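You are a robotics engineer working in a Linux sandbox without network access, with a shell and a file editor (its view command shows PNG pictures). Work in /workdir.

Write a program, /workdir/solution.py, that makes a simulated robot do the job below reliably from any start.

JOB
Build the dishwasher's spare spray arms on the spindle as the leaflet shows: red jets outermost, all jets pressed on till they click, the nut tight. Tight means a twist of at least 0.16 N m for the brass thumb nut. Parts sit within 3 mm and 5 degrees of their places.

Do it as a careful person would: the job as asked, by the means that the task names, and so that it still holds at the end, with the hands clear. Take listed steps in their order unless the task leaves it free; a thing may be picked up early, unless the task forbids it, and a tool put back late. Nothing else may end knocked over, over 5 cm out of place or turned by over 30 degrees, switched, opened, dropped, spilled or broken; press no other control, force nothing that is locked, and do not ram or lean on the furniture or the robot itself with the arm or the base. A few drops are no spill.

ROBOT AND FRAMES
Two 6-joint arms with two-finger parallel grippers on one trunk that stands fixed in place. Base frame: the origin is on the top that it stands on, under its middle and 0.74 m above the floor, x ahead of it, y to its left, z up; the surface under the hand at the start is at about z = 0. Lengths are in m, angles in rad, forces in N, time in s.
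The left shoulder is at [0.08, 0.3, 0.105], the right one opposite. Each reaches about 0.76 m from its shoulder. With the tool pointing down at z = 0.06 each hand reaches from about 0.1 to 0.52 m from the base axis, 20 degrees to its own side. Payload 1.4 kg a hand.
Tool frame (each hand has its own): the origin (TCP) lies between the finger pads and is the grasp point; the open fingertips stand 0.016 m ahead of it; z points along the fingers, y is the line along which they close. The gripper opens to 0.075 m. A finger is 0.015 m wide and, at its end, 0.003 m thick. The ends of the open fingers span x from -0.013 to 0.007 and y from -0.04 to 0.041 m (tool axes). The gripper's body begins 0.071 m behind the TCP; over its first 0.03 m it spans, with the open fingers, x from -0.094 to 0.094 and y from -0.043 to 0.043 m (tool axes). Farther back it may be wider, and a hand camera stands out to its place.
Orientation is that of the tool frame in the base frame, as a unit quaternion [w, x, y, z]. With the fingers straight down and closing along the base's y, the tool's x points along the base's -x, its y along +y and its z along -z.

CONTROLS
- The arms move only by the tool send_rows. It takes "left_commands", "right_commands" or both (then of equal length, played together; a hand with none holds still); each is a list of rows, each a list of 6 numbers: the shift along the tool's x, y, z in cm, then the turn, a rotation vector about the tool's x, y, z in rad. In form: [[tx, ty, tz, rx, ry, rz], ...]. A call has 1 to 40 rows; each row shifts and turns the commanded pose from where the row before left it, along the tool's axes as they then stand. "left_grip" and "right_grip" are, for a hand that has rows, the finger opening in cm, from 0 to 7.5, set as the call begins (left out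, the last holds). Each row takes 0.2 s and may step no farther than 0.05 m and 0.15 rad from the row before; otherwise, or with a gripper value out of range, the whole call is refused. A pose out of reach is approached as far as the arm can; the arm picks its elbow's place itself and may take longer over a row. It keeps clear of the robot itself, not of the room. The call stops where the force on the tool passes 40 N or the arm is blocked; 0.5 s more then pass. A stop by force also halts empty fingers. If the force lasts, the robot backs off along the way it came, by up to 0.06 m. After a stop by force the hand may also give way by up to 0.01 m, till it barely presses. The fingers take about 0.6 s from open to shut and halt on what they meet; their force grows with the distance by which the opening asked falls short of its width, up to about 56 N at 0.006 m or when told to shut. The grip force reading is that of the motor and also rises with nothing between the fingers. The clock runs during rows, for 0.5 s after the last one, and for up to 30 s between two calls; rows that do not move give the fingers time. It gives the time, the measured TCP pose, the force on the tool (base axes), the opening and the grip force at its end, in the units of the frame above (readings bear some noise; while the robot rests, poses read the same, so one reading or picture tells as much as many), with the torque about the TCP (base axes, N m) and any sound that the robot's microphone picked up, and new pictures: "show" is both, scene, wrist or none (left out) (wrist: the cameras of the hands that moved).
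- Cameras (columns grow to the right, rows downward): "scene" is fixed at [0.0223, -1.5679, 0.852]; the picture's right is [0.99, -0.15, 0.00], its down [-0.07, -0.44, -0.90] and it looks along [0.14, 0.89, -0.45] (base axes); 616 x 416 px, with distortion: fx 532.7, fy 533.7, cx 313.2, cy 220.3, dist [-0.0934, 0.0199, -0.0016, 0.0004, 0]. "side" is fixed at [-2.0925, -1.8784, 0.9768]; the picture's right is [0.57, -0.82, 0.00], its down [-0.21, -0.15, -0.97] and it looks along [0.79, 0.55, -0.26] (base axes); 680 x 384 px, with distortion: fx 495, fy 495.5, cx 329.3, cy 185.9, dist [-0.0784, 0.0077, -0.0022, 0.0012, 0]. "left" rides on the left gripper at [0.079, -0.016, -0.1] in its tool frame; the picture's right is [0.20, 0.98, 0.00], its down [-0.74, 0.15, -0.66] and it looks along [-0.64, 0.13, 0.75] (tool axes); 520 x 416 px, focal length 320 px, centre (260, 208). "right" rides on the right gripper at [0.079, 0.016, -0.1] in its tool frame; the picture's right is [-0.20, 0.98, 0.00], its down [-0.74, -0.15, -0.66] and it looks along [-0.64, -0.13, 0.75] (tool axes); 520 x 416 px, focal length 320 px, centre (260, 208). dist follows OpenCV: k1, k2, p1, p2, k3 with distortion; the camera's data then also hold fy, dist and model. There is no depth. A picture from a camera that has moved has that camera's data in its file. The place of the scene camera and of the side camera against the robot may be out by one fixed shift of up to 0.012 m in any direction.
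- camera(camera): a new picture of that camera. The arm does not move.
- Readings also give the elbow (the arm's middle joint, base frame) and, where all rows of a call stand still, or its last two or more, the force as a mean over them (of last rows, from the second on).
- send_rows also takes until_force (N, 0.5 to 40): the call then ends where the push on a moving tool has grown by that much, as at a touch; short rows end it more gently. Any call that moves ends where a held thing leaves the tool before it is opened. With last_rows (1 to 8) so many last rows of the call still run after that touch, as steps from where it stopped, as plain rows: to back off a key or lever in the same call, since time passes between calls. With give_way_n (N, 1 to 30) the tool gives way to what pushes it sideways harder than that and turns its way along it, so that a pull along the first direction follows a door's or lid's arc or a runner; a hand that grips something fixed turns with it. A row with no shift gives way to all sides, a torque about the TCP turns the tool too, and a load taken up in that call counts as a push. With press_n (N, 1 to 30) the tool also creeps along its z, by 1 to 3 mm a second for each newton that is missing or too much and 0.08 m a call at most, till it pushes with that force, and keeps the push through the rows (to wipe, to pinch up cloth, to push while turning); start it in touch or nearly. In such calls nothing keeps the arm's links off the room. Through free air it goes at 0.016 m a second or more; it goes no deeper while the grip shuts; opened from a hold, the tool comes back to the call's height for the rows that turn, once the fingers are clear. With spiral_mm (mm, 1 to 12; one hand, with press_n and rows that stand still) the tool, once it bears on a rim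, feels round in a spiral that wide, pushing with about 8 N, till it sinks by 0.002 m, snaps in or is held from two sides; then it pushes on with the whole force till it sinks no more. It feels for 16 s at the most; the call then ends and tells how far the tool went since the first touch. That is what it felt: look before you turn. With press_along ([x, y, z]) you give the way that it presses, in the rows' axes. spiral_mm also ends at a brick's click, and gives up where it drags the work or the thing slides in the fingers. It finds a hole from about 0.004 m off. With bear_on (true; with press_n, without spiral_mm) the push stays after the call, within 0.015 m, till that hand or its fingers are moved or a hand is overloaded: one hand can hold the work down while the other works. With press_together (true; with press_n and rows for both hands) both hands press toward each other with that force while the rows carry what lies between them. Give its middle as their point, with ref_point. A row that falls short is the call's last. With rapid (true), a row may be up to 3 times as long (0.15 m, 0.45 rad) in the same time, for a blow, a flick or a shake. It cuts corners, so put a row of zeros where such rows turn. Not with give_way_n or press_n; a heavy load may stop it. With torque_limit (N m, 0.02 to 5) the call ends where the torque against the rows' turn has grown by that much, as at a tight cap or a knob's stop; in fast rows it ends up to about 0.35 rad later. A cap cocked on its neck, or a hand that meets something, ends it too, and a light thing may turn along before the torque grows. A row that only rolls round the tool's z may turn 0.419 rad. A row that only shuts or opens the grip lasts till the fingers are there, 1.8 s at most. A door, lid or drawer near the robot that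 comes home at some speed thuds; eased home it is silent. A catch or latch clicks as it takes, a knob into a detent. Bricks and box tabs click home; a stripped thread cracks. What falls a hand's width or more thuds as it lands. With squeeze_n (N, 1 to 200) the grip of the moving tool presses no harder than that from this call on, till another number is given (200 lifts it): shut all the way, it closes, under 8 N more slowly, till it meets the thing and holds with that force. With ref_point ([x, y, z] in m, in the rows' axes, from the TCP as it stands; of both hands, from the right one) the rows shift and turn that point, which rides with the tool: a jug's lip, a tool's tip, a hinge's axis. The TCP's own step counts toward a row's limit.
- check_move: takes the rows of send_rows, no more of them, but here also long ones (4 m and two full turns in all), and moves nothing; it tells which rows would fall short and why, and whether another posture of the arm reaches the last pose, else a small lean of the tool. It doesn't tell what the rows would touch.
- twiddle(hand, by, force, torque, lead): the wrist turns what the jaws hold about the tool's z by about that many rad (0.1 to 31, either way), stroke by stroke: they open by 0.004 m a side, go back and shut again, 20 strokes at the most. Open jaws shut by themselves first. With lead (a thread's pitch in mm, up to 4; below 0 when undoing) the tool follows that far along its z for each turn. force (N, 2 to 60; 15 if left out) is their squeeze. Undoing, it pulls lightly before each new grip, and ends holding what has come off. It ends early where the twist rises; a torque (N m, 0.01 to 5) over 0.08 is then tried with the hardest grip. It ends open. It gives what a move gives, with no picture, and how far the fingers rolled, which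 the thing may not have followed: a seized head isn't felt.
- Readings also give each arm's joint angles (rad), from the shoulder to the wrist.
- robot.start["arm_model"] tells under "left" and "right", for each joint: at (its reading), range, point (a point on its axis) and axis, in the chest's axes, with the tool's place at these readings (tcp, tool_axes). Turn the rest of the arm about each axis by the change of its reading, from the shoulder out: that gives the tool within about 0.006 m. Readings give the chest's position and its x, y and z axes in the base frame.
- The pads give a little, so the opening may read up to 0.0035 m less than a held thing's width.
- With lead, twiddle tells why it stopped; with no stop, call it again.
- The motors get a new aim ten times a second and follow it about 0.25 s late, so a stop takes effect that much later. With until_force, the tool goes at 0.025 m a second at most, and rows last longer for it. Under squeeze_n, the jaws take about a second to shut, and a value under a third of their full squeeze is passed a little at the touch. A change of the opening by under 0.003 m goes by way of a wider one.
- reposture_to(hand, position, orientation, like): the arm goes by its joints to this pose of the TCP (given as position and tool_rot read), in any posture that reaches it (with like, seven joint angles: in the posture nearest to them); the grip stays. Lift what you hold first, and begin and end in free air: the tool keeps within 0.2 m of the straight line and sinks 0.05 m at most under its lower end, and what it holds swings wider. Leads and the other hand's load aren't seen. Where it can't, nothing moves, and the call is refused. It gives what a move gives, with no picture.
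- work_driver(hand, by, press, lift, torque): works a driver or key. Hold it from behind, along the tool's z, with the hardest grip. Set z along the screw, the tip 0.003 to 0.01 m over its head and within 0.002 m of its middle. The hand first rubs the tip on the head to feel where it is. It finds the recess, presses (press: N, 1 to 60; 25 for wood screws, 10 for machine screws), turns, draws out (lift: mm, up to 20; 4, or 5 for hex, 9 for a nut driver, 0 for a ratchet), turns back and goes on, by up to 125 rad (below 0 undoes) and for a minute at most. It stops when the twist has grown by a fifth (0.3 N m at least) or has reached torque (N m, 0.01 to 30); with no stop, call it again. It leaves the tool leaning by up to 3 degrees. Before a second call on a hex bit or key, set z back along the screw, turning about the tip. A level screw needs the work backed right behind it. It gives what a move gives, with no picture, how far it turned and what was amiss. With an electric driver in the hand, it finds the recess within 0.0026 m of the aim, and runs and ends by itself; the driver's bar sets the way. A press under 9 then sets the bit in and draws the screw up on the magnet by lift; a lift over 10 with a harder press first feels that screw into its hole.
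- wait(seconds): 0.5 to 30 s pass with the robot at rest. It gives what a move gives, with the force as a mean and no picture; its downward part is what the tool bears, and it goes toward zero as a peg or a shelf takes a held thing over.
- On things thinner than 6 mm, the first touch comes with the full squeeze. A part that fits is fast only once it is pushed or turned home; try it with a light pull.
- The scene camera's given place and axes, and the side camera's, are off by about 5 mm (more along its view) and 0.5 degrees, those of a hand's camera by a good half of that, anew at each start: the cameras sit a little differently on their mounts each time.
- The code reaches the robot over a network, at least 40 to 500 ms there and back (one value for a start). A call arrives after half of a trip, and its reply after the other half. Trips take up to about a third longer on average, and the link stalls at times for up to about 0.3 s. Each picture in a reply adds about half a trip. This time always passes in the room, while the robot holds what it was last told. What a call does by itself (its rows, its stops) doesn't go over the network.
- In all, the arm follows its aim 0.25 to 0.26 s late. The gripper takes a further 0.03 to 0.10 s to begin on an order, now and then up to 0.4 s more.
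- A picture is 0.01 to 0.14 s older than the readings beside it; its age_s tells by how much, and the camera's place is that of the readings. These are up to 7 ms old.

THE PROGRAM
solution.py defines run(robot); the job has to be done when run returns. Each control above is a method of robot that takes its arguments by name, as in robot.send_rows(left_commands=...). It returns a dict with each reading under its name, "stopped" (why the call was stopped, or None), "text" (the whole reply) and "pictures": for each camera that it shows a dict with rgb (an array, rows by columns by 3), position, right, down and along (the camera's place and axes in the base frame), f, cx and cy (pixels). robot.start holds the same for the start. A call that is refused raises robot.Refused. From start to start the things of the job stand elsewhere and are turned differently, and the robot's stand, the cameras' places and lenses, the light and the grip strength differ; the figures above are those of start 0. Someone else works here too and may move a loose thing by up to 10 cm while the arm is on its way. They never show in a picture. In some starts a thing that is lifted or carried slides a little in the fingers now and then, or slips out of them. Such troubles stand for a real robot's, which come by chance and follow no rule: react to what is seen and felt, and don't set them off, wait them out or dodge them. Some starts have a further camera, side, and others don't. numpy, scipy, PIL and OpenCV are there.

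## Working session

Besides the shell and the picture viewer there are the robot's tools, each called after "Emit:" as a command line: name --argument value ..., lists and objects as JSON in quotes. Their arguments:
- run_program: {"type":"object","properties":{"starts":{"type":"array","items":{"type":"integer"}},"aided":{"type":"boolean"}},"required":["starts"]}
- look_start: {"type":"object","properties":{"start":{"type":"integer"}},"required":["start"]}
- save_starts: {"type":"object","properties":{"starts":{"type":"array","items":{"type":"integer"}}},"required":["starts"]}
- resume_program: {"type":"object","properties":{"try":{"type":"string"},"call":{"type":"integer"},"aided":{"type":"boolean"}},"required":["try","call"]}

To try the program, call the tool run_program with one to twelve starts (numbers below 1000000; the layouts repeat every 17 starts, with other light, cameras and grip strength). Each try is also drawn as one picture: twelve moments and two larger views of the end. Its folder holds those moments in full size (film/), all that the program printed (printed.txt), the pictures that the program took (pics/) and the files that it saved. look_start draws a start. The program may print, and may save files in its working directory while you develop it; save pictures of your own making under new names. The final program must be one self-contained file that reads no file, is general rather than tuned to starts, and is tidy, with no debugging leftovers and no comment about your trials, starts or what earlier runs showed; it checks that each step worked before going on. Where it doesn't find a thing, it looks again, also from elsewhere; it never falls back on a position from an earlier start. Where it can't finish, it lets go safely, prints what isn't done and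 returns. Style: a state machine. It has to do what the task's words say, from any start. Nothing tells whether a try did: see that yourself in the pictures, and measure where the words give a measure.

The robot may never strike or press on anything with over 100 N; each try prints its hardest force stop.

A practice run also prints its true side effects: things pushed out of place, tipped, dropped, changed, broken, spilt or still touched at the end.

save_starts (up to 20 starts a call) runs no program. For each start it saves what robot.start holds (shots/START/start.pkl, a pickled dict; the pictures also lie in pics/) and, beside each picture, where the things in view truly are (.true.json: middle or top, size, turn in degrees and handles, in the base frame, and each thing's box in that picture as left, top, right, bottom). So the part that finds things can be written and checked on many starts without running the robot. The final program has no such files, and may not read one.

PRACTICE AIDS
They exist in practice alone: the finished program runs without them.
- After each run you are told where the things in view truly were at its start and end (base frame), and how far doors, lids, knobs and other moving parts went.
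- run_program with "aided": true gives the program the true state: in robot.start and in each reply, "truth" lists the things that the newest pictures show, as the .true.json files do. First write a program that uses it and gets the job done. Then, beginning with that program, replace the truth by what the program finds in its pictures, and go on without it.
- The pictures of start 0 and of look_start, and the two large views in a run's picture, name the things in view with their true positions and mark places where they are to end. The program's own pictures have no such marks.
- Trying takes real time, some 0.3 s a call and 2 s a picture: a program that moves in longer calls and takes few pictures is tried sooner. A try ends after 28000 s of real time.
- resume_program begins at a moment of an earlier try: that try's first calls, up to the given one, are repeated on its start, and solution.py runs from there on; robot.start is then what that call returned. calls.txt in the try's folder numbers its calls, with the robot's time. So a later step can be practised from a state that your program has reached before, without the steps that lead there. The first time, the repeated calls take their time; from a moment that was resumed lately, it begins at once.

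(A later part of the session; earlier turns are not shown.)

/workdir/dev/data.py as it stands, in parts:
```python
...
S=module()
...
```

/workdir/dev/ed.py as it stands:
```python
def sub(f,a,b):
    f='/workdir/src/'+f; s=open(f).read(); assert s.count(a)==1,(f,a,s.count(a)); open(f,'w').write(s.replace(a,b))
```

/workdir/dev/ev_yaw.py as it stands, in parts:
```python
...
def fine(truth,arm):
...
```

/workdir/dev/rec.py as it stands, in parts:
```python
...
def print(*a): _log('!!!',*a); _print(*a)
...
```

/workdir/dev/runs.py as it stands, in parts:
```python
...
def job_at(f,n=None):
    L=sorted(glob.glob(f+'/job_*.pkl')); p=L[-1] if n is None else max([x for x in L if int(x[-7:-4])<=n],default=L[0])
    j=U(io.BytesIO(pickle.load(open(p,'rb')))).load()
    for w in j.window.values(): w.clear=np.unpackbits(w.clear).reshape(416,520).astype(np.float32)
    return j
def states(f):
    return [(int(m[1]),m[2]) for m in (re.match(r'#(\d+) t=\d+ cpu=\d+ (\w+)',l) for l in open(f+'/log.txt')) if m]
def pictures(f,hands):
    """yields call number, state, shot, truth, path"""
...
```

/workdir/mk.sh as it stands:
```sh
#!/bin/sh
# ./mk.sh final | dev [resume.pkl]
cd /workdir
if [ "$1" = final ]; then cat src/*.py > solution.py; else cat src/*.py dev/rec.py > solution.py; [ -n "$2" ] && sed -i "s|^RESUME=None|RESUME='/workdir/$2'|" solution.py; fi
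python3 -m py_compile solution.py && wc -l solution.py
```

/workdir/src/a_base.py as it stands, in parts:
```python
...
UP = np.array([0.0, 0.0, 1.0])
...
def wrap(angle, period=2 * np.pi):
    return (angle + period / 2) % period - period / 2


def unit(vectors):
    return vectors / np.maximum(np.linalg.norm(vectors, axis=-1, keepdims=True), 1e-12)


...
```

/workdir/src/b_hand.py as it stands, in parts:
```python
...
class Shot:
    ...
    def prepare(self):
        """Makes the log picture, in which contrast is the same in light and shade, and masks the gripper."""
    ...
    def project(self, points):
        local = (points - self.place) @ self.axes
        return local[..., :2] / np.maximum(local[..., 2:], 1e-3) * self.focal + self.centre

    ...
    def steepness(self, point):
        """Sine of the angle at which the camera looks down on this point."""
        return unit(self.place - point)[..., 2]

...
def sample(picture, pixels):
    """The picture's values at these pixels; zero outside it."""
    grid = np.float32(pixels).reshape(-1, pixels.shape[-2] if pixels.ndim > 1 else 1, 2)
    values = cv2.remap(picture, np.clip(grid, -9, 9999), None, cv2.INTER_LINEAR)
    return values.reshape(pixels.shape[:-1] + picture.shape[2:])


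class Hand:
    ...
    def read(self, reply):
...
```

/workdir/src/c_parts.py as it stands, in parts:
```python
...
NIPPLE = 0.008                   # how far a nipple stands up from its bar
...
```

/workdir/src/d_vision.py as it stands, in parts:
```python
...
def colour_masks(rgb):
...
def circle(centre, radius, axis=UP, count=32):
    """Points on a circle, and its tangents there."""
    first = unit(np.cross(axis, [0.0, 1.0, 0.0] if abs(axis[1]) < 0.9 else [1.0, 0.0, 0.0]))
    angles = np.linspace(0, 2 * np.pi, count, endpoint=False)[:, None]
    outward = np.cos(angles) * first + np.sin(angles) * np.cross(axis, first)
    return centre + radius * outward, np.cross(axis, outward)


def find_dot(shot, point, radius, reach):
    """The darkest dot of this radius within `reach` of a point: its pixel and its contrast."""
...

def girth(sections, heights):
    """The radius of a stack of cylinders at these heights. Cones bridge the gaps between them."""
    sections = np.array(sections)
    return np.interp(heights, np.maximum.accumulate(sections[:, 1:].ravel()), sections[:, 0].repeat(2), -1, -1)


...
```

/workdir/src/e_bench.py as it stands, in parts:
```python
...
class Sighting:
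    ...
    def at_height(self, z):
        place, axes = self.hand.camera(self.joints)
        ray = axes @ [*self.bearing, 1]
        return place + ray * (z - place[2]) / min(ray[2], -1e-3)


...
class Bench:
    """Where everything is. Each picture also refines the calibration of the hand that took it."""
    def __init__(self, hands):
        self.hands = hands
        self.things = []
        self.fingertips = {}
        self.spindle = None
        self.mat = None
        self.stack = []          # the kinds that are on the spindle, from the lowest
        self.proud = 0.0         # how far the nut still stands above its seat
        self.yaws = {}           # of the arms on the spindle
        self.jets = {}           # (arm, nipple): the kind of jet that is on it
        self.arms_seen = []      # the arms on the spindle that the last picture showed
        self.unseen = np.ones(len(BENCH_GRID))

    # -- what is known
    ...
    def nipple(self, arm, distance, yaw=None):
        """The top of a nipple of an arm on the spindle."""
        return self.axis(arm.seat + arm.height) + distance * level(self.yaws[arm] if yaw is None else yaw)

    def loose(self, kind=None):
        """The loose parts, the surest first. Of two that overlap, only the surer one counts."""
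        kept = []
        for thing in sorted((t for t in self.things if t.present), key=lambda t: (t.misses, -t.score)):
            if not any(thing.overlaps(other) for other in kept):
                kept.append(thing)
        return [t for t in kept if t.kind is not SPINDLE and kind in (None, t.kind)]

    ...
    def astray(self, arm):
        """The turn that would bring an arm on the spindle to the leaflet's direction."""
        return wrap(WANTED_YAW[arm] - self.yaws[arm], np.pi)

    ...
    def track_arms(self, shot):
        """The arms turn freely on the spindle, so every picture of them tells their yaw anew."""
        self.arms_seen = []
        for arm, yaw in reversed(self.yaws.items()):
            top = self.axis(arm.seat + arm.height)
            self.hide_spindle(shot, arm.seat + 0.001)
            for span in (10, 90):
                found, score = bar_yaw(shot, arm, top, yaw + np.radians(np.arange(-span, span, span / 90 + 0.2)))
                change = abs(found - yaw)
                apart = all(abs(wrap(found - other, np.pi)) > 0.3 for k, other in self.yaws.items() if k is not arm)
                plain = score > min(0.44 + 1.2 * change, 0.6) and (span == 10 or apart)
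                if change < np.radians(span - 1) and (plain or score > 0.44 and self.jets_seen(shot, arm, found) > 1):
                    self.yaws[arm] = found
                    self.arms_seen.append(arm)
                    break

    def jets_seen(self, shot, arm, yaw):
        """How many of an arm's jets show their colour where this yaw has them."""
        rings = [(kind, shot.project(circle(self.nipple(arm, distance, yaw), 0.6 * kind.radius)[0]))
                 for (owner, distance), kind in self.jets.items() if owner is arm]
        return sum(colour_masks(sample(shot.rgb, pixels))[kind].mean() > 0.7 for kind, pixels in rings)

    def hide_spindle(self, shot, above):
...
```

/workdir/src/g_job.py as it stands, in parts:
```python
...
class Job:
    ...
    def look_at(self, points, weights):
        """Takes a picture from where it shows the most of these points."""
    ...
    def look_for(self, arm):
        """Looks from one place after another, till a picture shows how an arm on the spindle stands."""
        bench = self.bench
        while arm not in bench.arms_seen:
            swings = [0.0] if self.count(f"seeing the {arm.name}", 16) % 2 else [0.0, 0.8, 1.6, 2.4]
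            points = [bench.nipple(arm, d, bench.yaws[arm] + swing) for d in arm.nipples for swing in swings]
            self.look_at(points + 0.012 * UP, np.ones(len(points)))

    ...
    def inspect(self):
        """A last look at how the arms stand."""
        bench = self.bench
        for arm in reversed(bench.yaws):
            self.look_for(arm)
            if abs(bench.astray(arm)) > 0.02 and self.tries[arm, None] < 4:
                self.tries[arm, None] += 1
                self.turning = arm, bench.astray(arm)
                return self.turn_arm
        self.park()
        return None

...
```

```bash
cd /workdir; python3 - <<'E'
import sys; sys.path.insert(0,'dev')
from ed import sub
sub('d_vision.py','''def girth(sections, heights):''','''def jet_shows(shot, kind, centre, share):
    """Whether a ring round this point, of this share of a jet's radius, has the jet's colour."""
    return colour_masks(sample(shot.rgb, shot.project(circle(centre, share * kind.radius)[0])))[kind].mean() > 0.75


def girth(sections, heights):''')
sub('e_bench.py','''        self.arms_seen = []      # the arms on the spindle that the last picture showed
''','''        self.arms_seen = []      # the arms on the spindle that the last picture showed
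        self.arms_gauged = []    # those of them whose yaw it told finely
''')
sub('e_bench.py','''        self.arms_seen = []
        for arm, yaw in''','''        self.arms_seen, self.arms_gauged = [], []
        for arm, yaw in''')
sub('e_bench.py','''                    self.arms_seen.append(arm)
                    break
''','''                    self.arms_seen.append(arm)
                    break
            if arm in self.arms_seen and len(self.jets_on(arm)) == len(arm.nipples):
                self.gauge(shot, arm)
''')
sub('e_bench.py','''        rings = [(kind, shot.project(circle(self.nipple(arm, distance, yaw), 0.6 * kind.radius)[0]))
                 for (owner, distance), kind in self.jets.items() if owner is arm]
        return sum(colour_masks(sample(shot.rgb, pixels))[kind].mean() > 0.7 for kind, pixels in rings)
''','''        return sum(jet_shows(shot, kind, self.nipple(arm, distance, yaw), 0.6) for distance, kind in self.jets_on(arm))

    def gauge(self, shot, arm):
        """Refines an arm's yaw by the row of its jets' orifices, if two or more of them show."""
        row = []
        for distance, kind in self.jets_on(arm):
            top = self.nipple(arm, distance) + NIPPLE * UP
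            pixel, contrast = find_dot(shot, top, kind.hole, 0.004)
            top = shot.at_height(pixel, top[2])
            if contrast > 0.04 and shot.steepness(top) > 0.35 and jet_shows(shot, kind, top, 0.5):
                row.append([distance, *top])
        if len(row) > 1:
            distances, points = np.hsplit(row - np.mean(row, 0), [1])
            way = unit((distances * points).sum(0))
            if np.linalg.norm(points - distances * way, axis=1).max() < 0.001:
                self.yaws[arm] += wrap(np.arctan2(way[1], way[0]) - self.yaws[arm])
                self.arms_gauged.append(arm)
''')
sub('e_bench.py','''    def loose(self, kind=None):''','''    def jets_on(self, arm):
        """The jets on an arm: how far out each one is, and its kind."""
        return [(distance, kind) for (owner, distance), kind in self.jets.items() if owner is arm]

    def loose(self, kind=None):''')
sub('g_job.py','''        """A last look at how the arms stand."""
        bench = self.bench
        for arm in reversed(bench.yaws):
            self.look_for(arm)
            if abs(bench.astray(arm)) > 0.02 and self.tries[arm, None] < 4:
                self.tries[arm, None] += 1
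                self.turning = arm, bench.astray(arm)
                return self.turn_arm
''','''        """Measures how the arms stand, and has them turned till even the outermost jets are in their places."""
        bench = self.bench
        for arm in reversed(bench.yaws):
            self.look_for(arm)
            for _ in range(2):
                if arm not in bench.arms_gauged:
                    self.look_at(np.array([bench.nipple(arm, d) + NIPPLE * UP for d in arm.nipples]), np.abs(arm.nipples))
            miss = bench.astray(arm)
            if abs(miss) * arm.nipples[-1] > 0.0018 and self.tries[arm, None] < 4:
                # What one turn has left over, the next may leave too, so it aims a little beyond.
                self.turning = arm, miss + np.clip(miss / 2, -0.01, 0.01) * (self.tries[arm, None] > 0)
                self.tries[arm, None] += 1
                return self.turn_arm
''')
E
sed -n '/^def plan_view/,$p' src/f_plan.py
cat > dev/ev_yaw3.py <<'E'
import sys; sys.path.insert(0,'dev')
from runs import *
exec(open('dev/ev_yaw.py').read().split('w=lambda')[0])
w=lambda a:(a+90)%180-90
E={S.WIDE:[],S.THIN:[]}; N={S.WIDE:0,S.THIN:0}
for f in sorted(glob.glob('runs/040_*')+glob.glob('runs/037_*')):
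    j=job_at(f); b=j.bench
    if len(b.jets)<10: continue
    b.jets={(a,np.sign(d)*.062 if abs(abs(d)-.061)<1e-6 else d):k for (a,d),k in b.jets.items()}
    L=open(f+'/log.txt').read()
    looks={int(m[1]):eval(m[2]) for m in re.finditer(r'look #(\d+) .* arms (\[.*\]) new',L)}
    n0=[k for k,x in states(f) if x=='START_NUT'][0]
    for n,st,shot,truth,p in pictures(f,j.hands):
        if n<n0 or n not in looks: continue
        for a,y,_ in looks[n]: b.yaws[S.WIDE if a=='wide' else S.THIN]=np.radians(y)
        b.track_arms(shot.prepare())
        for arm in b.arms_seen:
            t=fine(truth,arm.name[:4])
            if t is None: continue
            N[arm]+=1
            if arm in b.arms_gauged: E[arm].append(w(np.degrees(b.yaws[arm])-t))
for a,e in E.items(): print(a.name,len(e),N[a],np.mean(e).round(2),np.std(e).round(2),np.abs(e).max().round(2))
E
python3 dev/ev_yaw3.py
```

```text
def plan_view(bench, window, points, weights, seed):
    """Of many random postures, the clear one whose picture should show the most of these points."""
    low, high = [-1.6, -0.6, 0.65, 0.6, 1.1, -1.9], [1.6, 1.2, 2.2, 1.45, 2.0, 1.9]
    joints = np.random.default_rng(seed).uniform(low, high, (1500, 6))
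    options = []
    for hand in bench.hands:
        place, axes = hand.camera(joints)
        handy = np.flatnonzero((axes[:, 2, 2] < -0.55) & (place[:, 2] > 0.17) & (place[:, 2] < 0.36))
        gains = [weights @ replace(window[hand], place=place[i], axes=axes[i]).shows(points) for i in handy]
        best = handy[np.argsort(gains)[::-1][:60]]
        obstacles = Obstacles(bench, hand)
        for i in best[obstacles.clearance(*Body(hand, OPEN).at(joints[best]), floor=True) > 0.035][:10]:
            shown = np.flatnonzero(replace(window[hand], place=place[i], axes=axes[i]).shows(points))
            lines = points[shown, None] + np.linspace(0.12, 0.8, 12)[:, None] * (place[i] - points[shown, None])
            options.append((weights[shown] @ (obstacles.clearance(lines, 0.0) > 0), hand, joints[i]))
    return max(options, key=lambda option: option[0])[1:] if options else None
wide wash arm 76 80 0.09 0.22 0.55
thin rinse arm 41 82 0.01 0.21 0.57
```

```bash
cd /workdir; for f in runs/03[3-9]_* runs/04*; do if ! grep -q '^done' $f/printed.txt; then echo "== $f"; sort $f/printed.txt | uniq -c | sort -rn | head -6 | cut -c1-200; fi; done; cat runs/03[5-9]_*/printed.txt runs/04*/printed.txt | grep -v '^clock' | sed 's/row [0-9]*/row N/' | sort | uniq -c | sort -rn | cut -c1-150
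```

```text
== runs/033_start54
     12 stopped: no clear way
      1 not done: blue wash jet, red drive jet, spacer bush, thin rinse arm, yellow rinse jet, brass thumb nut, tightening the nut
      1 clock 762.5 cpu 86 calls 270
      1 can't go on: too many tries at recovering
== runs/034_start33
      1 yellow rinse jet believed yaw 180 {'name': 'rinse jet', 'centre': [0.237, 0.143, 0.011], 'size': [0.014, 0.014, 0.015], 'yaw': 38.0, 'tilt': 180, 'foot_top_z': [0.003, 0.018]}
      1 yellow rinse jet believed yaw 180 {'name': 'rinse jet', 'centre': [0.236, 0.142, 0.011], 'size': [0.014, 0.014, 0.015], 'yaw': 135.0, 'tilt': 0, 'foot_top_z': [0.003, 0.018]}
      1 yellow rinse jet believed yaw 180 {'name': 'rinse jet', 'centre': [0.234, 0.142, 0.01], 'size': [0.014, 0.014, 0.015], 'yaw': 90.0, 'tilt': 90, 'foot_top_z': [0.0, 0.019]}
      1 yellow rinse jet believed yaw 180 {'name': 'rinse jet', 'centre': [0.234, 0.138, 0.01], 'size': [0.014, 0.014, 0.015], 'yaw': 97.0, 'tilt': 90, 'foot_top_z': [0.0, 0.019]}
      1 spacer bush believed yaw 315 {'name': 'spacer bush', 'centre': [0.258, -0.036, 0.016], 'size': [0.026, 0.026, 0.016], 'yaw': -135.0, 'tilt': 90, 'foot_top_z': [-0.002, 0.034]}
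      1 spacer bush believed yaw 225 {'name': 'spacer bush', 'centre': [0.239, -0.079, 0.011], 'size': [0.026, 0.026, 0.016], 'yaw': -7.0, 'tilt': 0, 'foot_top_z': [0.003, 0.019]}
== runs/034_start51
      1 yellow rinse jet believed yaw 225 None
      1 yellow rinse jet believed yaw 165 {'name': 'rinse jet', 'centre': [0.188, 0.143, 0.01], 'size': [0.014, 0.014, 0.015], 'yaw': -105.0, 'tilt': 90, 'foot_top_z': [0.001, 0.019]}
      1 spacer bush believed yaw 105 None
      1 slide ring believed yaw 165 None
      1 red drive jet believed yaw 165 None
      1 not done: slide ring, wide wash arm, blue wash jet, red drive jet, spacer bush, thin rinse arm, yellow rinse jet, brass thumb nut, tightening the nut
== runs/034_start55
      1 yellow rinse jet believed yaw 120 {'name': 'rinse jet', 'centre': [0.239, -0.282, 0.01], 'size': [0.014, 0.014, 0.015], 'yaw': -149.0, 'tilt': 90, 'foot_top_z': [0.0, 0.019]}
      1 yellow rinse jet believed yaw 120 {'name': 'rinse jet', 'centre': [0.237, -0.282, 0.011], 'size': [0.014, 0.014, 0.015], 'yaw': -94.0, 'tilt': 0, 'foot_top_z': [0.003, 0.018]}
      1 yellow rinse jet believed yaw 120 {'name': 'rinse jet', 'centre': [0.235, -0.28, 0.011], 'size': [0.014, 0.014, 0.015], 'yaw': -80.0, 'tilt': 180, 'foot_top_z': [0.003, 0.018]}
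      1 yellow rinse jet believed yaw 120 {'name': 'rinse jet', 'centre': [0.233, -0.283, 0.01], 'size': [0.014, 0.014, 0.015], 'yaw': -146.0, 'tilt': 90, 'foot_top_z': [0.002, 0.017]}
      1 spacer bush believed yaw 105 {'name': 'spacer bush', 'centre': [0.416, -0.189, 0.011], 'size': [0.026, 0.026, 0.016], 'yaw': -14.0, 'tilt': 0, 'foot_top_z': [0.003, 0.019]}
      1 spacer bush believed yaw 105 {'name': 'spacer bush', 'centre': [0.415, -0.183, 0.016], 'size': [0.026, 0.026, 0.016], 'yaw': -165.0, 'tilt': 90, 'foot_top_z': [-0.002, 0.034]}
== runs/034_start59
      1 yellow rinse jet believed yaw 345 {'name': 'rinse jet', 'centre': [0.342, 0.095, 0.011], 'size': [0.014, 0.014, 0.015], 'yaw': -92.0, 'tilt': 0, 'foot_top_z': [0.003, 0.018]}
      1 yellow rinse jet believed yaw 210 {'name': 'rinse jet', 'centre': [0.262, 0.044, 0.027], 'size': [0.014, 0.014, 0.015], 'yaw': 121.0, 'tilt': 90, 'foot_top_z': [0.019, 0.035]}
      1 yellow rinse jet believed yaw 210 {'name': 'rinse jet', 'centre': [0.259, 0.041, 0.027], 'size': [0.014, 0.014, 0.015], 'yaw': 122.0, 'tilt': 90, 'foot_top_z': [0.019, 0.035]}
      1 yellow rinse jet believed yaw 135 {'name': 'rinse jet', 'centre': [0.241, 0.144, 0.011], 'size': [0.014, 0.014, 0.015], 'yaw': 60.0, 'tilt': 180, 'foot_top_z': [0.003, 0.018]}
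      1 the fingers didn't get the upturned slide ring
      1 spacer bush believed yaw 210 None
== runs/035_start41
     10 stopped: no clear way
      1 the slide ring isn't where it was
      1 stopped: the arm strays from its way
      1 not done: slide ring, wide wash arm, blue wash jet, red drive jet, spacer bush, thin rinse arm, yellow rinse jet, brass thumb nut, tightening the nut
      1 clock 340.4 cpu 93 calls 132
      1 can't go on: too many tries at recovering
== runs/038_start112
     14 the blue wash jet didn't click
      1 the wide wash arm isn't where it was
      1 not done: blue wash jet, red drive jet, spacer bush, thin rinse arm, yellow rinse jet, brass thumb nut, tightening the nut
      1 clock 2133.1 cpu 162 calls 810
      1 can't go on: too many tries at pressing
== runs/039_start112
      1 not done: blue wash jet, red drive jet, spacer bush, thin rinse arm, yellow rinse jet, brass thumb nut, tightening the nut
      1 hover #249 believed [-0.3  1.6 22.7] true [ 0.9  4.  23. ] armyaw 89.0 tilt 0 1
      1 clock 680.5 cpu 6 calls 261
      1 -6 #261 believed [ 2.3 -2.7  5.1] true [4. 2. 6.] armyaw 87.0 tilt 2 1
      1 -2 #259 believed [ 2.1 -1.8  5.3] true [4. 3. 6.] armyaw 87.0 tilt 2 1
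      1 +6 #255 believed [0.5 0.3 7.3] true [2.9 3.  8. ] armyaw 89.0 tilt 0 0
     62 done
     38 the blue wash jet didn't click
     16 the yellow rinse jet didn't click
     13 the blue wash jet isn't where it was
     10 the yellow rinse jet has slipped from the fingers
     10 the slide ring isn't where it was
     10 the blue wash jet has slipped from the fingers
     10 stopped: no clear way
      8 the spacer bush isn't where it was
      8 the red drive jet isn't where it was
      8 stopped: stopped in row N (right hand): the held thing left the tool; the commanded pose is now the measured one
      7 the brass thumb nut has slipped from the fingers
      5 the thin rinse arm isn't where it was
      5 the thin rinse arm has slipped from the fingers
      5 the spacer bush has slipped from the fingers
      5 the slide ring has slipped from the fingers
      5 the red drive jet has slipped from the fingers
      5 stopped: stopped in row N (left hand): the held thing left the tool; the commanded pose is now the measured one
      4 the yellow rinse jet isn't where it was
      4 the wide wash arm isn't where it was
      4 dropped slide ring from 62
      3 the thin rinse arm has shifted in the fingers
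      3 the thin rinse arm doesn't slide down
      2 the yellow rinse jet doesn't lie as it seemed to
      2 the wide wash arm has slipped from the fingers
      2 the brass thumb nut isn't where it was
      2 stopped: the arm strays from its way
      2 stopped: a pose was out of reach
      2 not done: blue wash jet, red drive jet, spacer bush, thin rinse arm, yellow rinse jet, brass thumb nut, tightening the nut
      2 dropped yellow rinse jet from 42
      2 dropped blue wash jet from 73
      2 dropped blue wash jet from 48
      1 the yellow rinse jet has shifted in the fingers
      1 the wide wash arm has shifted in the fingers
      1 the spacer bush on its side isn't where it was
      1 the spacer bush doesn't lie as it seemed to
      1 the slide ring has shifted in the fingers
      1 the red drive jet doesn't lie as it seemed to
      1 the red drive jet didn't click
      1 the fingers didn't get the yellow rinse jet
      1 the fingers didn't get the slide ring
      1 the fingers didn't get the brass thumb nut
      1 stopped: the fingers lost the nut
      1 not done: slide ring, wide wash arm, blue wash jet, red drive jet, spacer bush, thin rinse arm, yellow rinse jet, brass thumb nut, tightening 
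      1 hover #249 believed [-0.3  1.6 22.7] true [ 0.9  4.  23. ] armyaw 89.0 tilt 0 1
      1 dropped yellow rinse jet from 97
      1 dropped yellow rinse jet from 95
      1 dropped yellow rinse jet from 82
      1 dropped yellow rinse jet from 56
      1 dropped yellow rinse jet from 49
      1 dropped yellow rinse jet from 47
      1 dropped yellow rinse jet from 44
      1 dropped yellow rinse jet from 100
      1 dropped spacer bush from 85
      1 dropped spacer bush from 84
      1 dropped spacer bush from 72
      1 dropped spacer bush from 52
      1 dropped spacer bush from 43
      1 dropped slide ring from 75
      1 dropped red drive jet from 92
      1 dropped red drive jet from 67
      1 dropped red drive jet from 66
      1 dropped red drive jet from 65
      1 dropped red drive jet from 53
      1 dropped brass thumb nut from 95
      1 dropped brass thumb nut from 87
      1 dropped brass thumb nut from 64
      1 dropped brass thumb nut from 63
      1 dropped brass thumb nut from 54
      1 dropped blue wash jet from 99
      1 dropped blue wash jet from 85
      1 dropped blue wash jet from 83
      1 dropped blue wash jet from 78
      1 dropped blue wash jet from 67
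      1 dropped blue wash jet from 61
      1 can't go on: too many tries at recovering
      1 can't go on: too many tries at pressing
      1 -6 #261 believed [ 2.3 -2.7  5.1] true [4. 2. 6.] armyaw 87.0 tilt 2 1
      1 -2 #259 believed [ 2.1 -1.8  5.3] true [4. 3. 6.] armyaw 87.0 tilt 2 1
      1 +6 #255 believed [0.5 0.3 7.3] true [2.9 3.  8. ] armyaw 89.0 tilt 0 0
      1 +2 #257 believed [ 1.4 -0.4  6.5] true [3. 3. 7.] armyaw 88.0 tilt 1 1
      1 +16 #251 believed [ 0.6 -0.6 17.2] true [ 3.  2. 17.] armyaw 89.0 tilt 0 0
      1 +11 #253 believed [ 1.6 -0.8 11.7] true [ 3.  2. 12.] armyaw 89.0 tilt 0 1
```

```bash
cd /workdir; sed -n '1,/^def plan_turn/p' src/f_plan.py
```

```text
# ---------------------------------------------------------------------------- keeping clear

class Body:
    """A hand, and the part in it, as balls."""
    WRIST = np.array([(-0.105, 0, -0.165), (-0.044, 0, -0.19), (-0.044, 0, -0.24)])   # tool frame, at no roll

    def __init__(self, hand, opening, hold=None):
        x, z, thickness = polyline(FINGER, np.array([0.007, 0.007, 1])).T
        balls = [np.c_[x, side * (opening / 2 + share * thickness), z, 0 * x] for side in (-1, 1) for share in (0, 1)]
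        balls.append(list(product(np.linspace(-0.082, -0.006, 6), np.linspace(-0.03, 0.03, 4), [-0.084], [0.014])))
        camera = hand.mount[0] - 0.015 * hand.mount[1][:, 2]
        balls.append(np.insert(np.linspace([-0.01, 0, -0.12], camera, 9), 3, 0.009, axis=1))
        balls.append([(*camera, 0.021), (-0.044, 0, -0.11, 0.036), (-0.044, 0, -0.15, 0.036)])
        if hold is not None:
            balls.append(np.insert(hold.corners(), 3, 0.003, axis=1))
        balls = np.concatenate(balls)
        self.hand, self.centres, self.sizes = hand, balls[:, :3], np.r_[balls[:, 3], [0.043] * len(self.WRIST)]

    def at(self, joints):
        pieces = []
        for centres, angles in ((self.centres, joints), (self.WRIST, joints * [1, 1, 1, 1, 1, 0])):
            position, axes = self.hand.planned(angles)
            pieces.append(position[..., None, :] + centres @ axes.swapaxes(-1, -2))
        return np.concatenate(pieces, -2), self.sizes


class Obstacles:
    """All that a hand may hit, taken as solid down to the bench; so the way straight up is always free."""

    def __init__(self, bench, hand, without=None, yaws=None):
        self.prisms = []
        for thing in bench.loose():
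            if thing is not without:
                self.add_part(thing.kind, thing.top, thing.yaw)
        self.add(bench.axis(0.009), 0.045)
        self.add(bench.axis(0.029), 0.021)
        self.add(bench.axis(SPINDLE_TIP), 0.0067)
        for kind, (_, _, top) in zip(bench.stack, bench.stack_sections()):
            if kind is without:
                continue
            yaw = (yaws or bench.yaws).get(kind, 0.0)
            self.add_part(kind, bench.axis(top), yaw)
            for (arm, distance), jet in bench.jets.items():
                if arm is kind:
                    self.add(bench.nipple(arm, distance, yaw) + (jet.height - NIPPLE) * UP, jet.radius)
        self.of_the_job = len(self.prisms)
        self.add((0, 0, 0.08), 0.05)
        self.add((-0.01, 0, 0.8), 0.03)
        for other in bench.hands:
            self.add((*other.chain.shoulder[:2], 0.145 if other is hand else 0.5), 0.067 if other is hand else 0.08)
        self.prisms = np.array(self.prisms, np.float32)
        self.origin = bench.axis(0)
        self.blocks = [(LEAFLET_FOOT, -LEAFLET_HALF_WIDTH, LEAFLET_HALF_WIDTH, LEAFLET_HEIGHT, LEAFLET_LEAN),
                       (WALL, -9, 9, 9, 0), *NEIGHBOURS]

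    def add(self, top, radius, half=(0, 0)):
        """An upright prism: all within `radius` of the line from top - half to top + half."""
        self.prisms.append((*top, radius, *half[:2]))

    def add_part(self, kind, top, yaw):
        self.add(top, kind.radius)
        if kind.is_arm:
            self.add(top - NIPPLE * UP, kind.half_width, (kind.half_length - kind.half_width / 2) * level(yaw))
            self.add(top, 0.004, kind.nipples[-1] * level(yaw))

    @staticmethod
    def outside(*gaps):
        """The distance to a corner, from the distances beyond its faces."""
        return np.sqrt(sum(np.maximum(gap, 0) ** 2 for gap in gaps)) + np.minimum(np.maximum.reduce(gaps), 0)

    def covers(self, thing):
        """Whether something taller than the loose parts stands over a thing, so that it can't be lifted."""
        nearby = copy(self)
        nearby.prisms, nearby.blocks = self.prisms[:self.of_the_job], []
        return nearby.clearance(thing.corners(), 0.006, lift=0.036) < 0

    def clearance(self, centres, sizes, floor=False, lift=0.0):
        """For each set of balls, how near they come to anything, up to 0.05 m."""
        x, y, z = np.ascontiguousarray(np.moveaxis(centres + lift * UP, -1, 0), np.float32)
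        sizes = np.float32(sizes)
        low, high = ([extreme(a + sign * (sizes + 0.05), initial=-sign * 9) for a in (x, y, z)]
                     for extreme, sign in ((np.min, -1), (np.max, 1)))
        nearest = z - MAT if floor else np.full_like(z, 9)
        for px, py, top, radius, hx, hy in self.prisms:
            if top > low[2] and low[0] < px + abs(hx) + radius and px - abs(hx) - radius < high[0] \
                    and low[1] < py + abs(hy) + radius and py - abs(hy) - radius < high[1]:
                dx, dy = x - px, y - py
                share = np.clip((dx * hx + dy * hy) / (hx * hx + hy * hy + np.float32(1e-12)), -1, 1)
                dx, dy = dx - share * hx, dy - share * hy
                nearest = np.minimum(nearest, self.outside(np.sqrt(dx * dx + dy * dy) - radius, z - top))
        x, y = x - np.float32(self.origin[0]), y - np.float32(self.origin[1])
        for front, right, left, height, lean in self.blocks:
            before = (front - x) * float(np.cos(lean)) + z * float(np.sin(lean))
            nearest = np.minimum(nearest, self.outside(before, np.maximum(right - y, y - left), z - height))
        return np.minimum((nearest - sizes).min(-1), 0.05)


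def column(body, obstacles, position, axes, seed=None):
    """Postures from a pose straight up, till the hand is well clear or can go no higher."""
    joints, room = body.hand.solve(position + np.arange(13)[:, None] * 0.01 * UP, np.broadcast_to(axes, (13, 3, 3)), seed)
    enough = (obstacles.clearance(*body.at(joints), floor=True) > 0.03)[:-1] | (room[1:] < 0.03)
    return joints[:np.append(enough, True).argmax() + 1]


def route(body, obstacles, start, end, rolls=(0.0,)):
    """Corners of a clear way between two postures, by way of raised and rolled ones. None if there is none."""
    chain = body.hand.chain

    def raised(joints):
        steps = [[0, *(amount * np.array(way)), 0, roll] for amount in (0.12, 0.25, 0.4, 0.6)
                 for way in ((-1, 0, 0), (-1, 0, 1), (-1, 0.7, 0), (0, -1, 1)) for roll in rolls]
        return [joints] + [np.clip(joints + step, chain.low + 0.05, chain.high - 0.05) for step in steps]

    def gaps(path):
        return obstacles.clearance(*body.at(path), floor=True)

    def cost(a, b, least):
        clear = gaps(polyline([a, b], 0.035))
        crowding = np.sum(np.maximum(0.03 - clear, 0) ** 2) / 0.02 ** 2
        return np.linalg.norm(b - a) + crowding if clear.min() > least else np.inf

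    lows = [min(0.006, gaps(joints) - 0.002) for joints in (start, end)]
    outs, ins = ([(cost(joints, via, least), via) for via in raised(joints)] for joints, least in zip((start, end), lows))
    best, way = np.inf, None
    pairs = [(first + second, np.linalg.norm(a - b), a, b) for first, a in outs for second, b in ins]
    for ends, length, a, b in sorted(pairs, key=lambda pair: pair[0] + pair[1]):
        if ends + length > best - 0.05 or ends == np.inf:
            break
        total = ends + cost(a, b, min(lows))
        if total < best:
            best, way = total, [start, a, b, end]
    return way


# ---------------------------------------------------------------------------- choosing grasps

GRASP_POINT = np.array([0.0, 0.0, 0.014])     # near the fingers' ends; it goes on the part's axis
TILTS = (0.0, 0.15, 0.3, 0.45, 0.6, 0.72, 0.8)
YAWS = np.radians(np.arange(0, 360, 15))
STROKE = 6                                    # of the nut, in steps of YAWS
HOVER = 0.04
MOVE_ONLY = 8                                 # the cost of a carry that leaves a fallen part lying
ROOMY, SNUG = 0.014, 0.008                    # how much wider than a part the fingers open


@dataclass(eq=False)
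class Hold:
    """How a part sits in a hand: its foot and its axes in the tool frame."""
    kind: Kind
    foot: np.ndarray
    axes: np.ndarray
    tilt: float
    by_bar: bool
    lean: float = 0.0        # of the hand to one side while it picks; the pads then tip the part likewise

    @classmethod
    def planned(cls, kind, tilt, skew=0.0, higher=0.0, outward=0.0):
        tool = tool_axes(skew, tilt)
        height = kind.grip + higher + 0.006 * abs(np.sin(tilt)) + 0.002 * np.cos(tilt)
        beyond = 0.003 * tilt * level(skew)      # slanted fingers reach past the axis, or they squeeze the part out
        return cls(kind, GRASP_POINT - (beyond + [outward, 0, height]) @ tool, tool.T, tilt, outward != 0)

    @property
    def tilt_cost(self):
        return 0.8 * self.tilt ** 2 + 4 * max(self.tilt - 0.55, 0)

    @property
    def width(self):
        return 2 * (self.kind.half_width if self.by_bar else self.kind.radius)

    @property
    def fingertips(self):
        """How far above the part's foot the fingers end."""
        return np.min((np.insert(FINGER[:, :2], 1, 0, axis=1) - self.foot) @ self.axes[:, 2])

    def tool_pose(self, foot, yaw):
        """Where the tool has to be for the part to stand upright there."""
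        axes = rotation(np.multiply.outer(yaw, UP)) @ rotation([self.lean, 0, 0]) @ self.axes.T
        return foot - axes @ self.foot, axes

    def yaw(self, axes):
        """How the part is turned while the tool has these axes."""
        bar = axes @ self.axes[:, 0]
        return np.arctan2(bar[1], bar[0])

    def corners(self):
        return part_corners(self.kind, self.foot, self.axes)


@dataclass(eq=False)
class Goal:
    """Where a part's foot is to go, and from how far above it is lowered."""
    foot: np.ndarray
    hover: float
    yaw: float = None        # wanted of an arm
    nipple: tuple = None     # (arm, distance) for a jet
    aside: bool = False      # only put down on the mat


@dataclass(eq=False)
class Plan:
    cost: float
    hand: Hand
    thing: Thing
    goal: Goal
    hold: Hold
    opening: float
    pick_yaw: float
    place_yaw: float
    release: Hold = None     # of a fallen part: how the hand stands to let go


def goals_for(bench, kind):
    if kind.is_jet:
        return [Goal(bench.nipple(*place) - NIPPLE * UP, NIPPLE + 0.016, nipple=place)
                for place in JET_PLACES[kind] if place not in bench.jets]
    return [Goal(bench.axis(kind.seat), SPINDLE_TIP + 0.013 - kind.seat, WANTED_YAW.get(kind))]


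def postures(hand, holds, foot, yaws, hover):
    """For each hold at each yaw: the joints, and a cost that is infinite where the hand can't be there and above."""
    position, axes = (np.array(part) for part in zip(*(hold.tool_pose(foot, yaws) for hold in holds)))
    joints, costs = np.zeros(position.shape[:2] + (6,)), np.full(position.shape[:2], np.inf)
    away = position - hand.chain.shoulder
    distance = np.linalg.norm(away[..., :2], axis=-1)
    near = (distance < 0.68) & (np.abs(wrap(heading_of(axes) - np.arctan2(away[..., 1], away[..., 0]))) < 2.3)
    if near.any():
        both, room = hand.solve(np.stack([position[near], position[near] + hover * UP]), np.stack([axes[near]] * 2))
        joints[near], room = both[0], room.min(0)
        room[(both[0, :, 0] > 1.5) & (distance[near] > 0.2)] = 0     # the robot's mast is in the forearm's way
        elbow, roll = both[0, :, 2], both[0, :, 5]
        strain = 0.04 * roll ** 2 + 3 * np.maximum(1.3 - elbow, 0) ** 2 + 20 * np.maximum(0.17 - distance[near], 0)
        strain += sum(3 * np.exp(-((both[..., 1:] - bad[1:]) ** 2).sum(-1) / 0.3 ** 2).max(0) for bad in hand.troublesome)
        costs[near] = np.where(room > 0.035, 0.02 / np.maximum(room, 0.035) + strain, np.inf)
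    return joints, costs


def with_crowding(joints, costs, body, obstacles, lift=0.0):
    """These costs, raised where the hand comes near something and infinite where it would touch."""
    costs, reached = costs.copy(), costs < np.inf
    clear = obstacles.clearance(*body.at(joints[reached]), lift=lift)
    costs[reached] += np.where(clear > 0.0025, (0.008 / np.maximum(clear, 0.0025)) ** 2, np.inf)
    return costs


def grasps(kind, higher=0.0):
    """The holds to choose from. An arm may also be taken askew or by its bar, a small part with the hand tilted back."""
    if not kind.is_arm:
        return [Hold.planned(kind, tilt, 0.0, higher) for tilt in TILTS + (-0.3, -0.5)]
    ways = [(skew, 0.0) for skew in (0.0, -0.4, -0.2, 0.2, 0.4)] + [(0.0, outward) for outward in (-0.06, 0.06)]
    return [Hold.planned(kind, tilt, skew, higher * (not outward), outward) for tilt in TILTS for skew, outward in ways]


class Picks:
    """The ways in which one hand could pick one thing up."""

    def __init__(self, bench, hand, thing):
        self.bench, self.hand, self.thing = bench, hand, thing
        kind, self.yaws = thing.kind, np.r_[YAWS, YAWS + YAWS[1] / 2]
        inside, across_edge = bench.inside_mat(thing.top)
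        if kind.is_arm:
            self.yaws = thing.yaw + np.array([0, np.pi])
        elif bench.leans(thing):     # closing across the edge, the pads set it nearly upright
            self.yaws = across_edge + np.pi / 2 + np.add.outer([0, np.pi], [-0.25, 0, 0.25]).ravel()
        higher = max(0.0, MAT - thing.foot[2]) if inside > -kind.radius - 0.015 else 0.0
        self.styles = [(0.0, higher, 0.0, ROOMY), (1.0, higher, 0.0, SNUG)]     # cost, height, lean, opening
        if not kind.is_jet and kind is not RING:
            self.styles.append((1.0, 0.011 - kind.grip, 0.0, ROOMY))
        if not kind.is_arm and kind is not RING:
            self.styles += [(3.0, higher + 0.001, lean, ROOMY) for lean in (-0.17, 0.17)]
        self.known = {}

    def postures(self, higher, lean):
        if (higher, lean) not in self.known:
            holds = [replace(hold, lean=lean) for hold in grasps(self.thing.kind, higher)]
            self.known[higher, lean] = holds, *postures(self.hand, holds, self.thing.foot, self.yaws, HOVER)
        return self.known[higher, lean]

    def hidden(self, joints, obstacles):
        """Whether something stands between the thing and the camera, while the hand is above it."""
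        camera = self.hand.camera(joints)[0] + HOVER * UP
        line = self.thing.top + np.linspace(0.1, 0.9, 17)[:, None] * (camera - self.thing.top)[..., None, :]
        return obstacles.clearance(line, 0.008) < 0

    def options(self, arm_yaws=None):
        """For each grasp the best way: its cost, the hold, the opening and the yaw."""
        thing, obstacles = self.thing, Obstacles(self.bench, self.hand, self.thing, arm_yaws)
        covered = obstacles.covers(thing)
        options = []
        for extra, higher, lean, gap in self.styles:
            if lean and min(option[0] for row in options for option in row) < extra:
                break
            opening, (holds, joints, costs) = 2 * thing.kind.radius + gap, self.postures(higher, lean)
            costs = with_crowding(joints, costs, Body(self.hand, opening), obstacles) + (np.inf if covered else extra)
            costs = costs + 2 * self.hidden(joints, obstacles)
            options.append([(row.min() + hold.tilt_cost, hold, opening, self.yaws[row.argmin()])
                            for row, hold in zip(costs, holds)])
        return [min(styles, key=lambda option: option[0]) for styles in zip(*options)]


def place_options(bench, hand, holds, goal, without=None):
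    """For each hold: the cost of bringing the part to a goal so, and the best yaw."""
    kind = holds[0].kind
    yaws = YAWS + (goal.yaw or 0.0)
    costs = with_crowding(*postures(hand, holds, goal.foot, yaws, goal.hover), Body(hand, 2 * kind.radius + ROOMY),
                          Obstacles(bench, hand, without), 0.0 if goal.aside else 0.008)
    if goal.yaw is not None:
        astray = np.abs(wrap(YAWS, np.pi if kind.is_arm else 2 * np.pi))
        costs = costs + np.where(astray < 0.01, 0, np.inf if goal.aside else 3 + 2 * astray)
    costs = costs + [[(2 if goal.aside else np.inf) if hold.by_bar or hold.tilt < 0 else 0] for hold in holds]
    if kind is NUT and not goal.aside:
        costs = np.max([np.roll(costs, step, axis=1) for step in range(STROKE + 1)], axis=0)
    return [(row.min(), yaws[row.argmin()]) for row in costs]


def carries(bench, things, goals):
    """The best plan for each thing to each goal, by one hand; its cost is infinite if there is none."""
    holds = grasps(things[0].kind)
    plans = {}
    for hand in bench.hands:
        picks = {thing: Picks(bench, hand, thing).options() for thing in things}
        for goal in goals:
            places = place_options(bench, hand, holds, goal, things[0] if len(things) == 1 else None)
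            for thing in things:
                options = [Plan(first + second, hand, thing, goal, *pick, place_yaw)
                           for (first, *pick), (second, place_yaw) in zip(picks[thing], places)]
                plans[thing, goal] = min(options + [plans.get((thing, goal), options[0])], key=lambda plan: plan.cost)
    return plans


def plan_fitting(bench, things, goals):
    """The first carry of the best pairing of things with goals."""
    plans = carries(bench, things, goals)
    count = min(len(things), len(goals))
    pairings = [[plans[pair] for pair in zip(chosen, order)]
                for chosen in combinations(things, count) for order in permutations(goals, count)]
    return min(min(pairings, key=lambda pairing: sum(min(plan.cost, 30) for plan in pairing)), key=lambda plan: plan.cost)


def free_spots(bench, kind, without=None):
    """Goals on the mat with room around them, now and when the kind's turn comes; the handiest first."""
    xs, ys = (np.arange(low + 0.025, high - 0.025, 0.025) for low, high in bench.mat.T)
    spots = np.array(list(product(xs, ys, [MAT])))
    yaw = np.pi / 2 if kind.is_arm else 0.0
    corners = part_corners(kind, spots[:, None], rotation(yaw * UP))
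    room = np.min([Obstacles(state, bench.hands[0], without).clearance(corners, 0.0)
                   for state in (bench, bench.foreseen(kind))], axis=0)
    reach = np.array([np.linalg.norm((spots - hand.chain.shoulder)[:, :2], axis=1) for hand in bench.hands])
    crowded = np.maximum(0.13 - np.linalg.norm(spots - bench.axis(MAT), axis=1), 0)
    goals = []
    for i in np.argsort(np.maximum(reach.max(0), 0.45) + np.maximum(reach.min(0), 0.36) + 2 * crowded - 5 * room):
        if room[i] > 0.015 and all(np.linalg.norm(spots[i] - goal.foot) > 0.04 for goal in goals):
            goals.append(Goal(spots[i], HOVER, yaw if kind.is_arm else None, aside=True))
    return goals


def plan_relay(bench, thing, nipple=None):
    """A carry to a spot from which a hand can take the thing on to its place, when its turn comes."""
    later = bench.foreseen(thing.kind)
    later.things = [other for other in later.things if other is not thing]
    goals = [goal for goal in goals_for(later, thing.kind) if nipple in (None, goal.nipple)]
    best = None
    for spot in free_spots(bench, thing.kind, thing)[:8]:
        first = carries(bench, [thing], [spot])[thing, spot]
        if first.cost < np.inf:
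            there = Thing(thing.kind, spot.foot + thing.kind.height * UP, spot.yaw or 0.0)
            second = min(plan.cost for plan in carries(later, [there], goals).values())
            first.cost += second
            if best is None or first.cost < best.cost:
                best = first
            if second < 1.3:
                break
    return best if best is not None and best.cost < np.inf else None


def upendings(kind):
    """Ways to handle a fallen part: their cost, and the holds for picking and for letting go. Tilting the hand
    from one side to the other gives it nearly a quarter turn; the dear ways only move it to where that can be done."""
    tumbling = np.hypot(kind.radius, kind.fallen.height / 2) - 0.0045 - kind.grip
    ways = [(cost, Hold.planned(kind, first, skew), Hold.planned(kind, second, skew, tumbling))
            for cost, first, second, skew in ((0, 0.8, -0.62, np.pi), (0.5, -0.55, 0.85, 0),
                                              (2, 0.6, -0.62, np.pi), (2, -0.4, 0.85, 0))]
    for tilt, quarters in product(TILTS, range(4)):
        hold = replace(Hold.planned(kind, tilt, quarters * np.pi / 2), by_bar=quarters % 2 * kind.half_width > 0)
        ways.append((MOVE_ONLY + hold.tilt_cost, hold, hold))
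    return ways


def plan_upending(bench, thing):
    """The best next step to stand a fallen part up, or None."""
    kind, part = thing.kind, thing.kind.fallen
    (extras, picks, releases), opening = zip(*upendings(kind)), 2 * kind.radius + ROOMY
    yaws = YAWS if kind is not ON_SIDE[part] else thing.yaw + np.array([0.0] if part in UPTURNED else [0.0, np.pi])
    tumbles = [hold for cost, hold, _ in upendings(ON_SIDE[part]) if cost < 1]
    plans = []
    for hand in bench.hands:
        obstacles = Obstacles(bench, hand, thing)

        def costs(holds, foot, angles):
            return with_crowding(*postures(hand, holds, foot, angles, HOVER), Body(hand, opening), obstacles)

        firsts = costs(picks, thing.foot, yaws) + np.array(extras)[:, None]
        if firsts.min() == np.inf or obstacles.covers(thing):
            continue
        for spot, way in product(free_spots(bench, part, thing)[:6], np.argsort(firsts.min(1))[:4]):
            seconds = costs([releases[way]], spot.foot, YAWS)[0]
            if kind is not ON_SIDE[part] or extras[way] >= MOVE_ONLY:
                seconds = seconds + np.minimum(costs(tumbles, spot.foot, YAWS).min(0), MOVE_ONLY)
            yaw = YAWS[seconds.argmin()]
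            plans.append(Plan(firsts[way].min() + seconds.min(), hand, thing, replace(spot, yaw=yaw), picks[way], opening,
                              yaws[firsts[way].argmin()], yaw, releases[way]))
    return min((plan for plan in plans if plan.cost < np.inf), key=lambda plan: plan.cost, default=None)


def plan_turn(bench, arm, angle):
```

```bash
cd /workdir; ./mk.sh dev
```

```text
2456 solution.py
```

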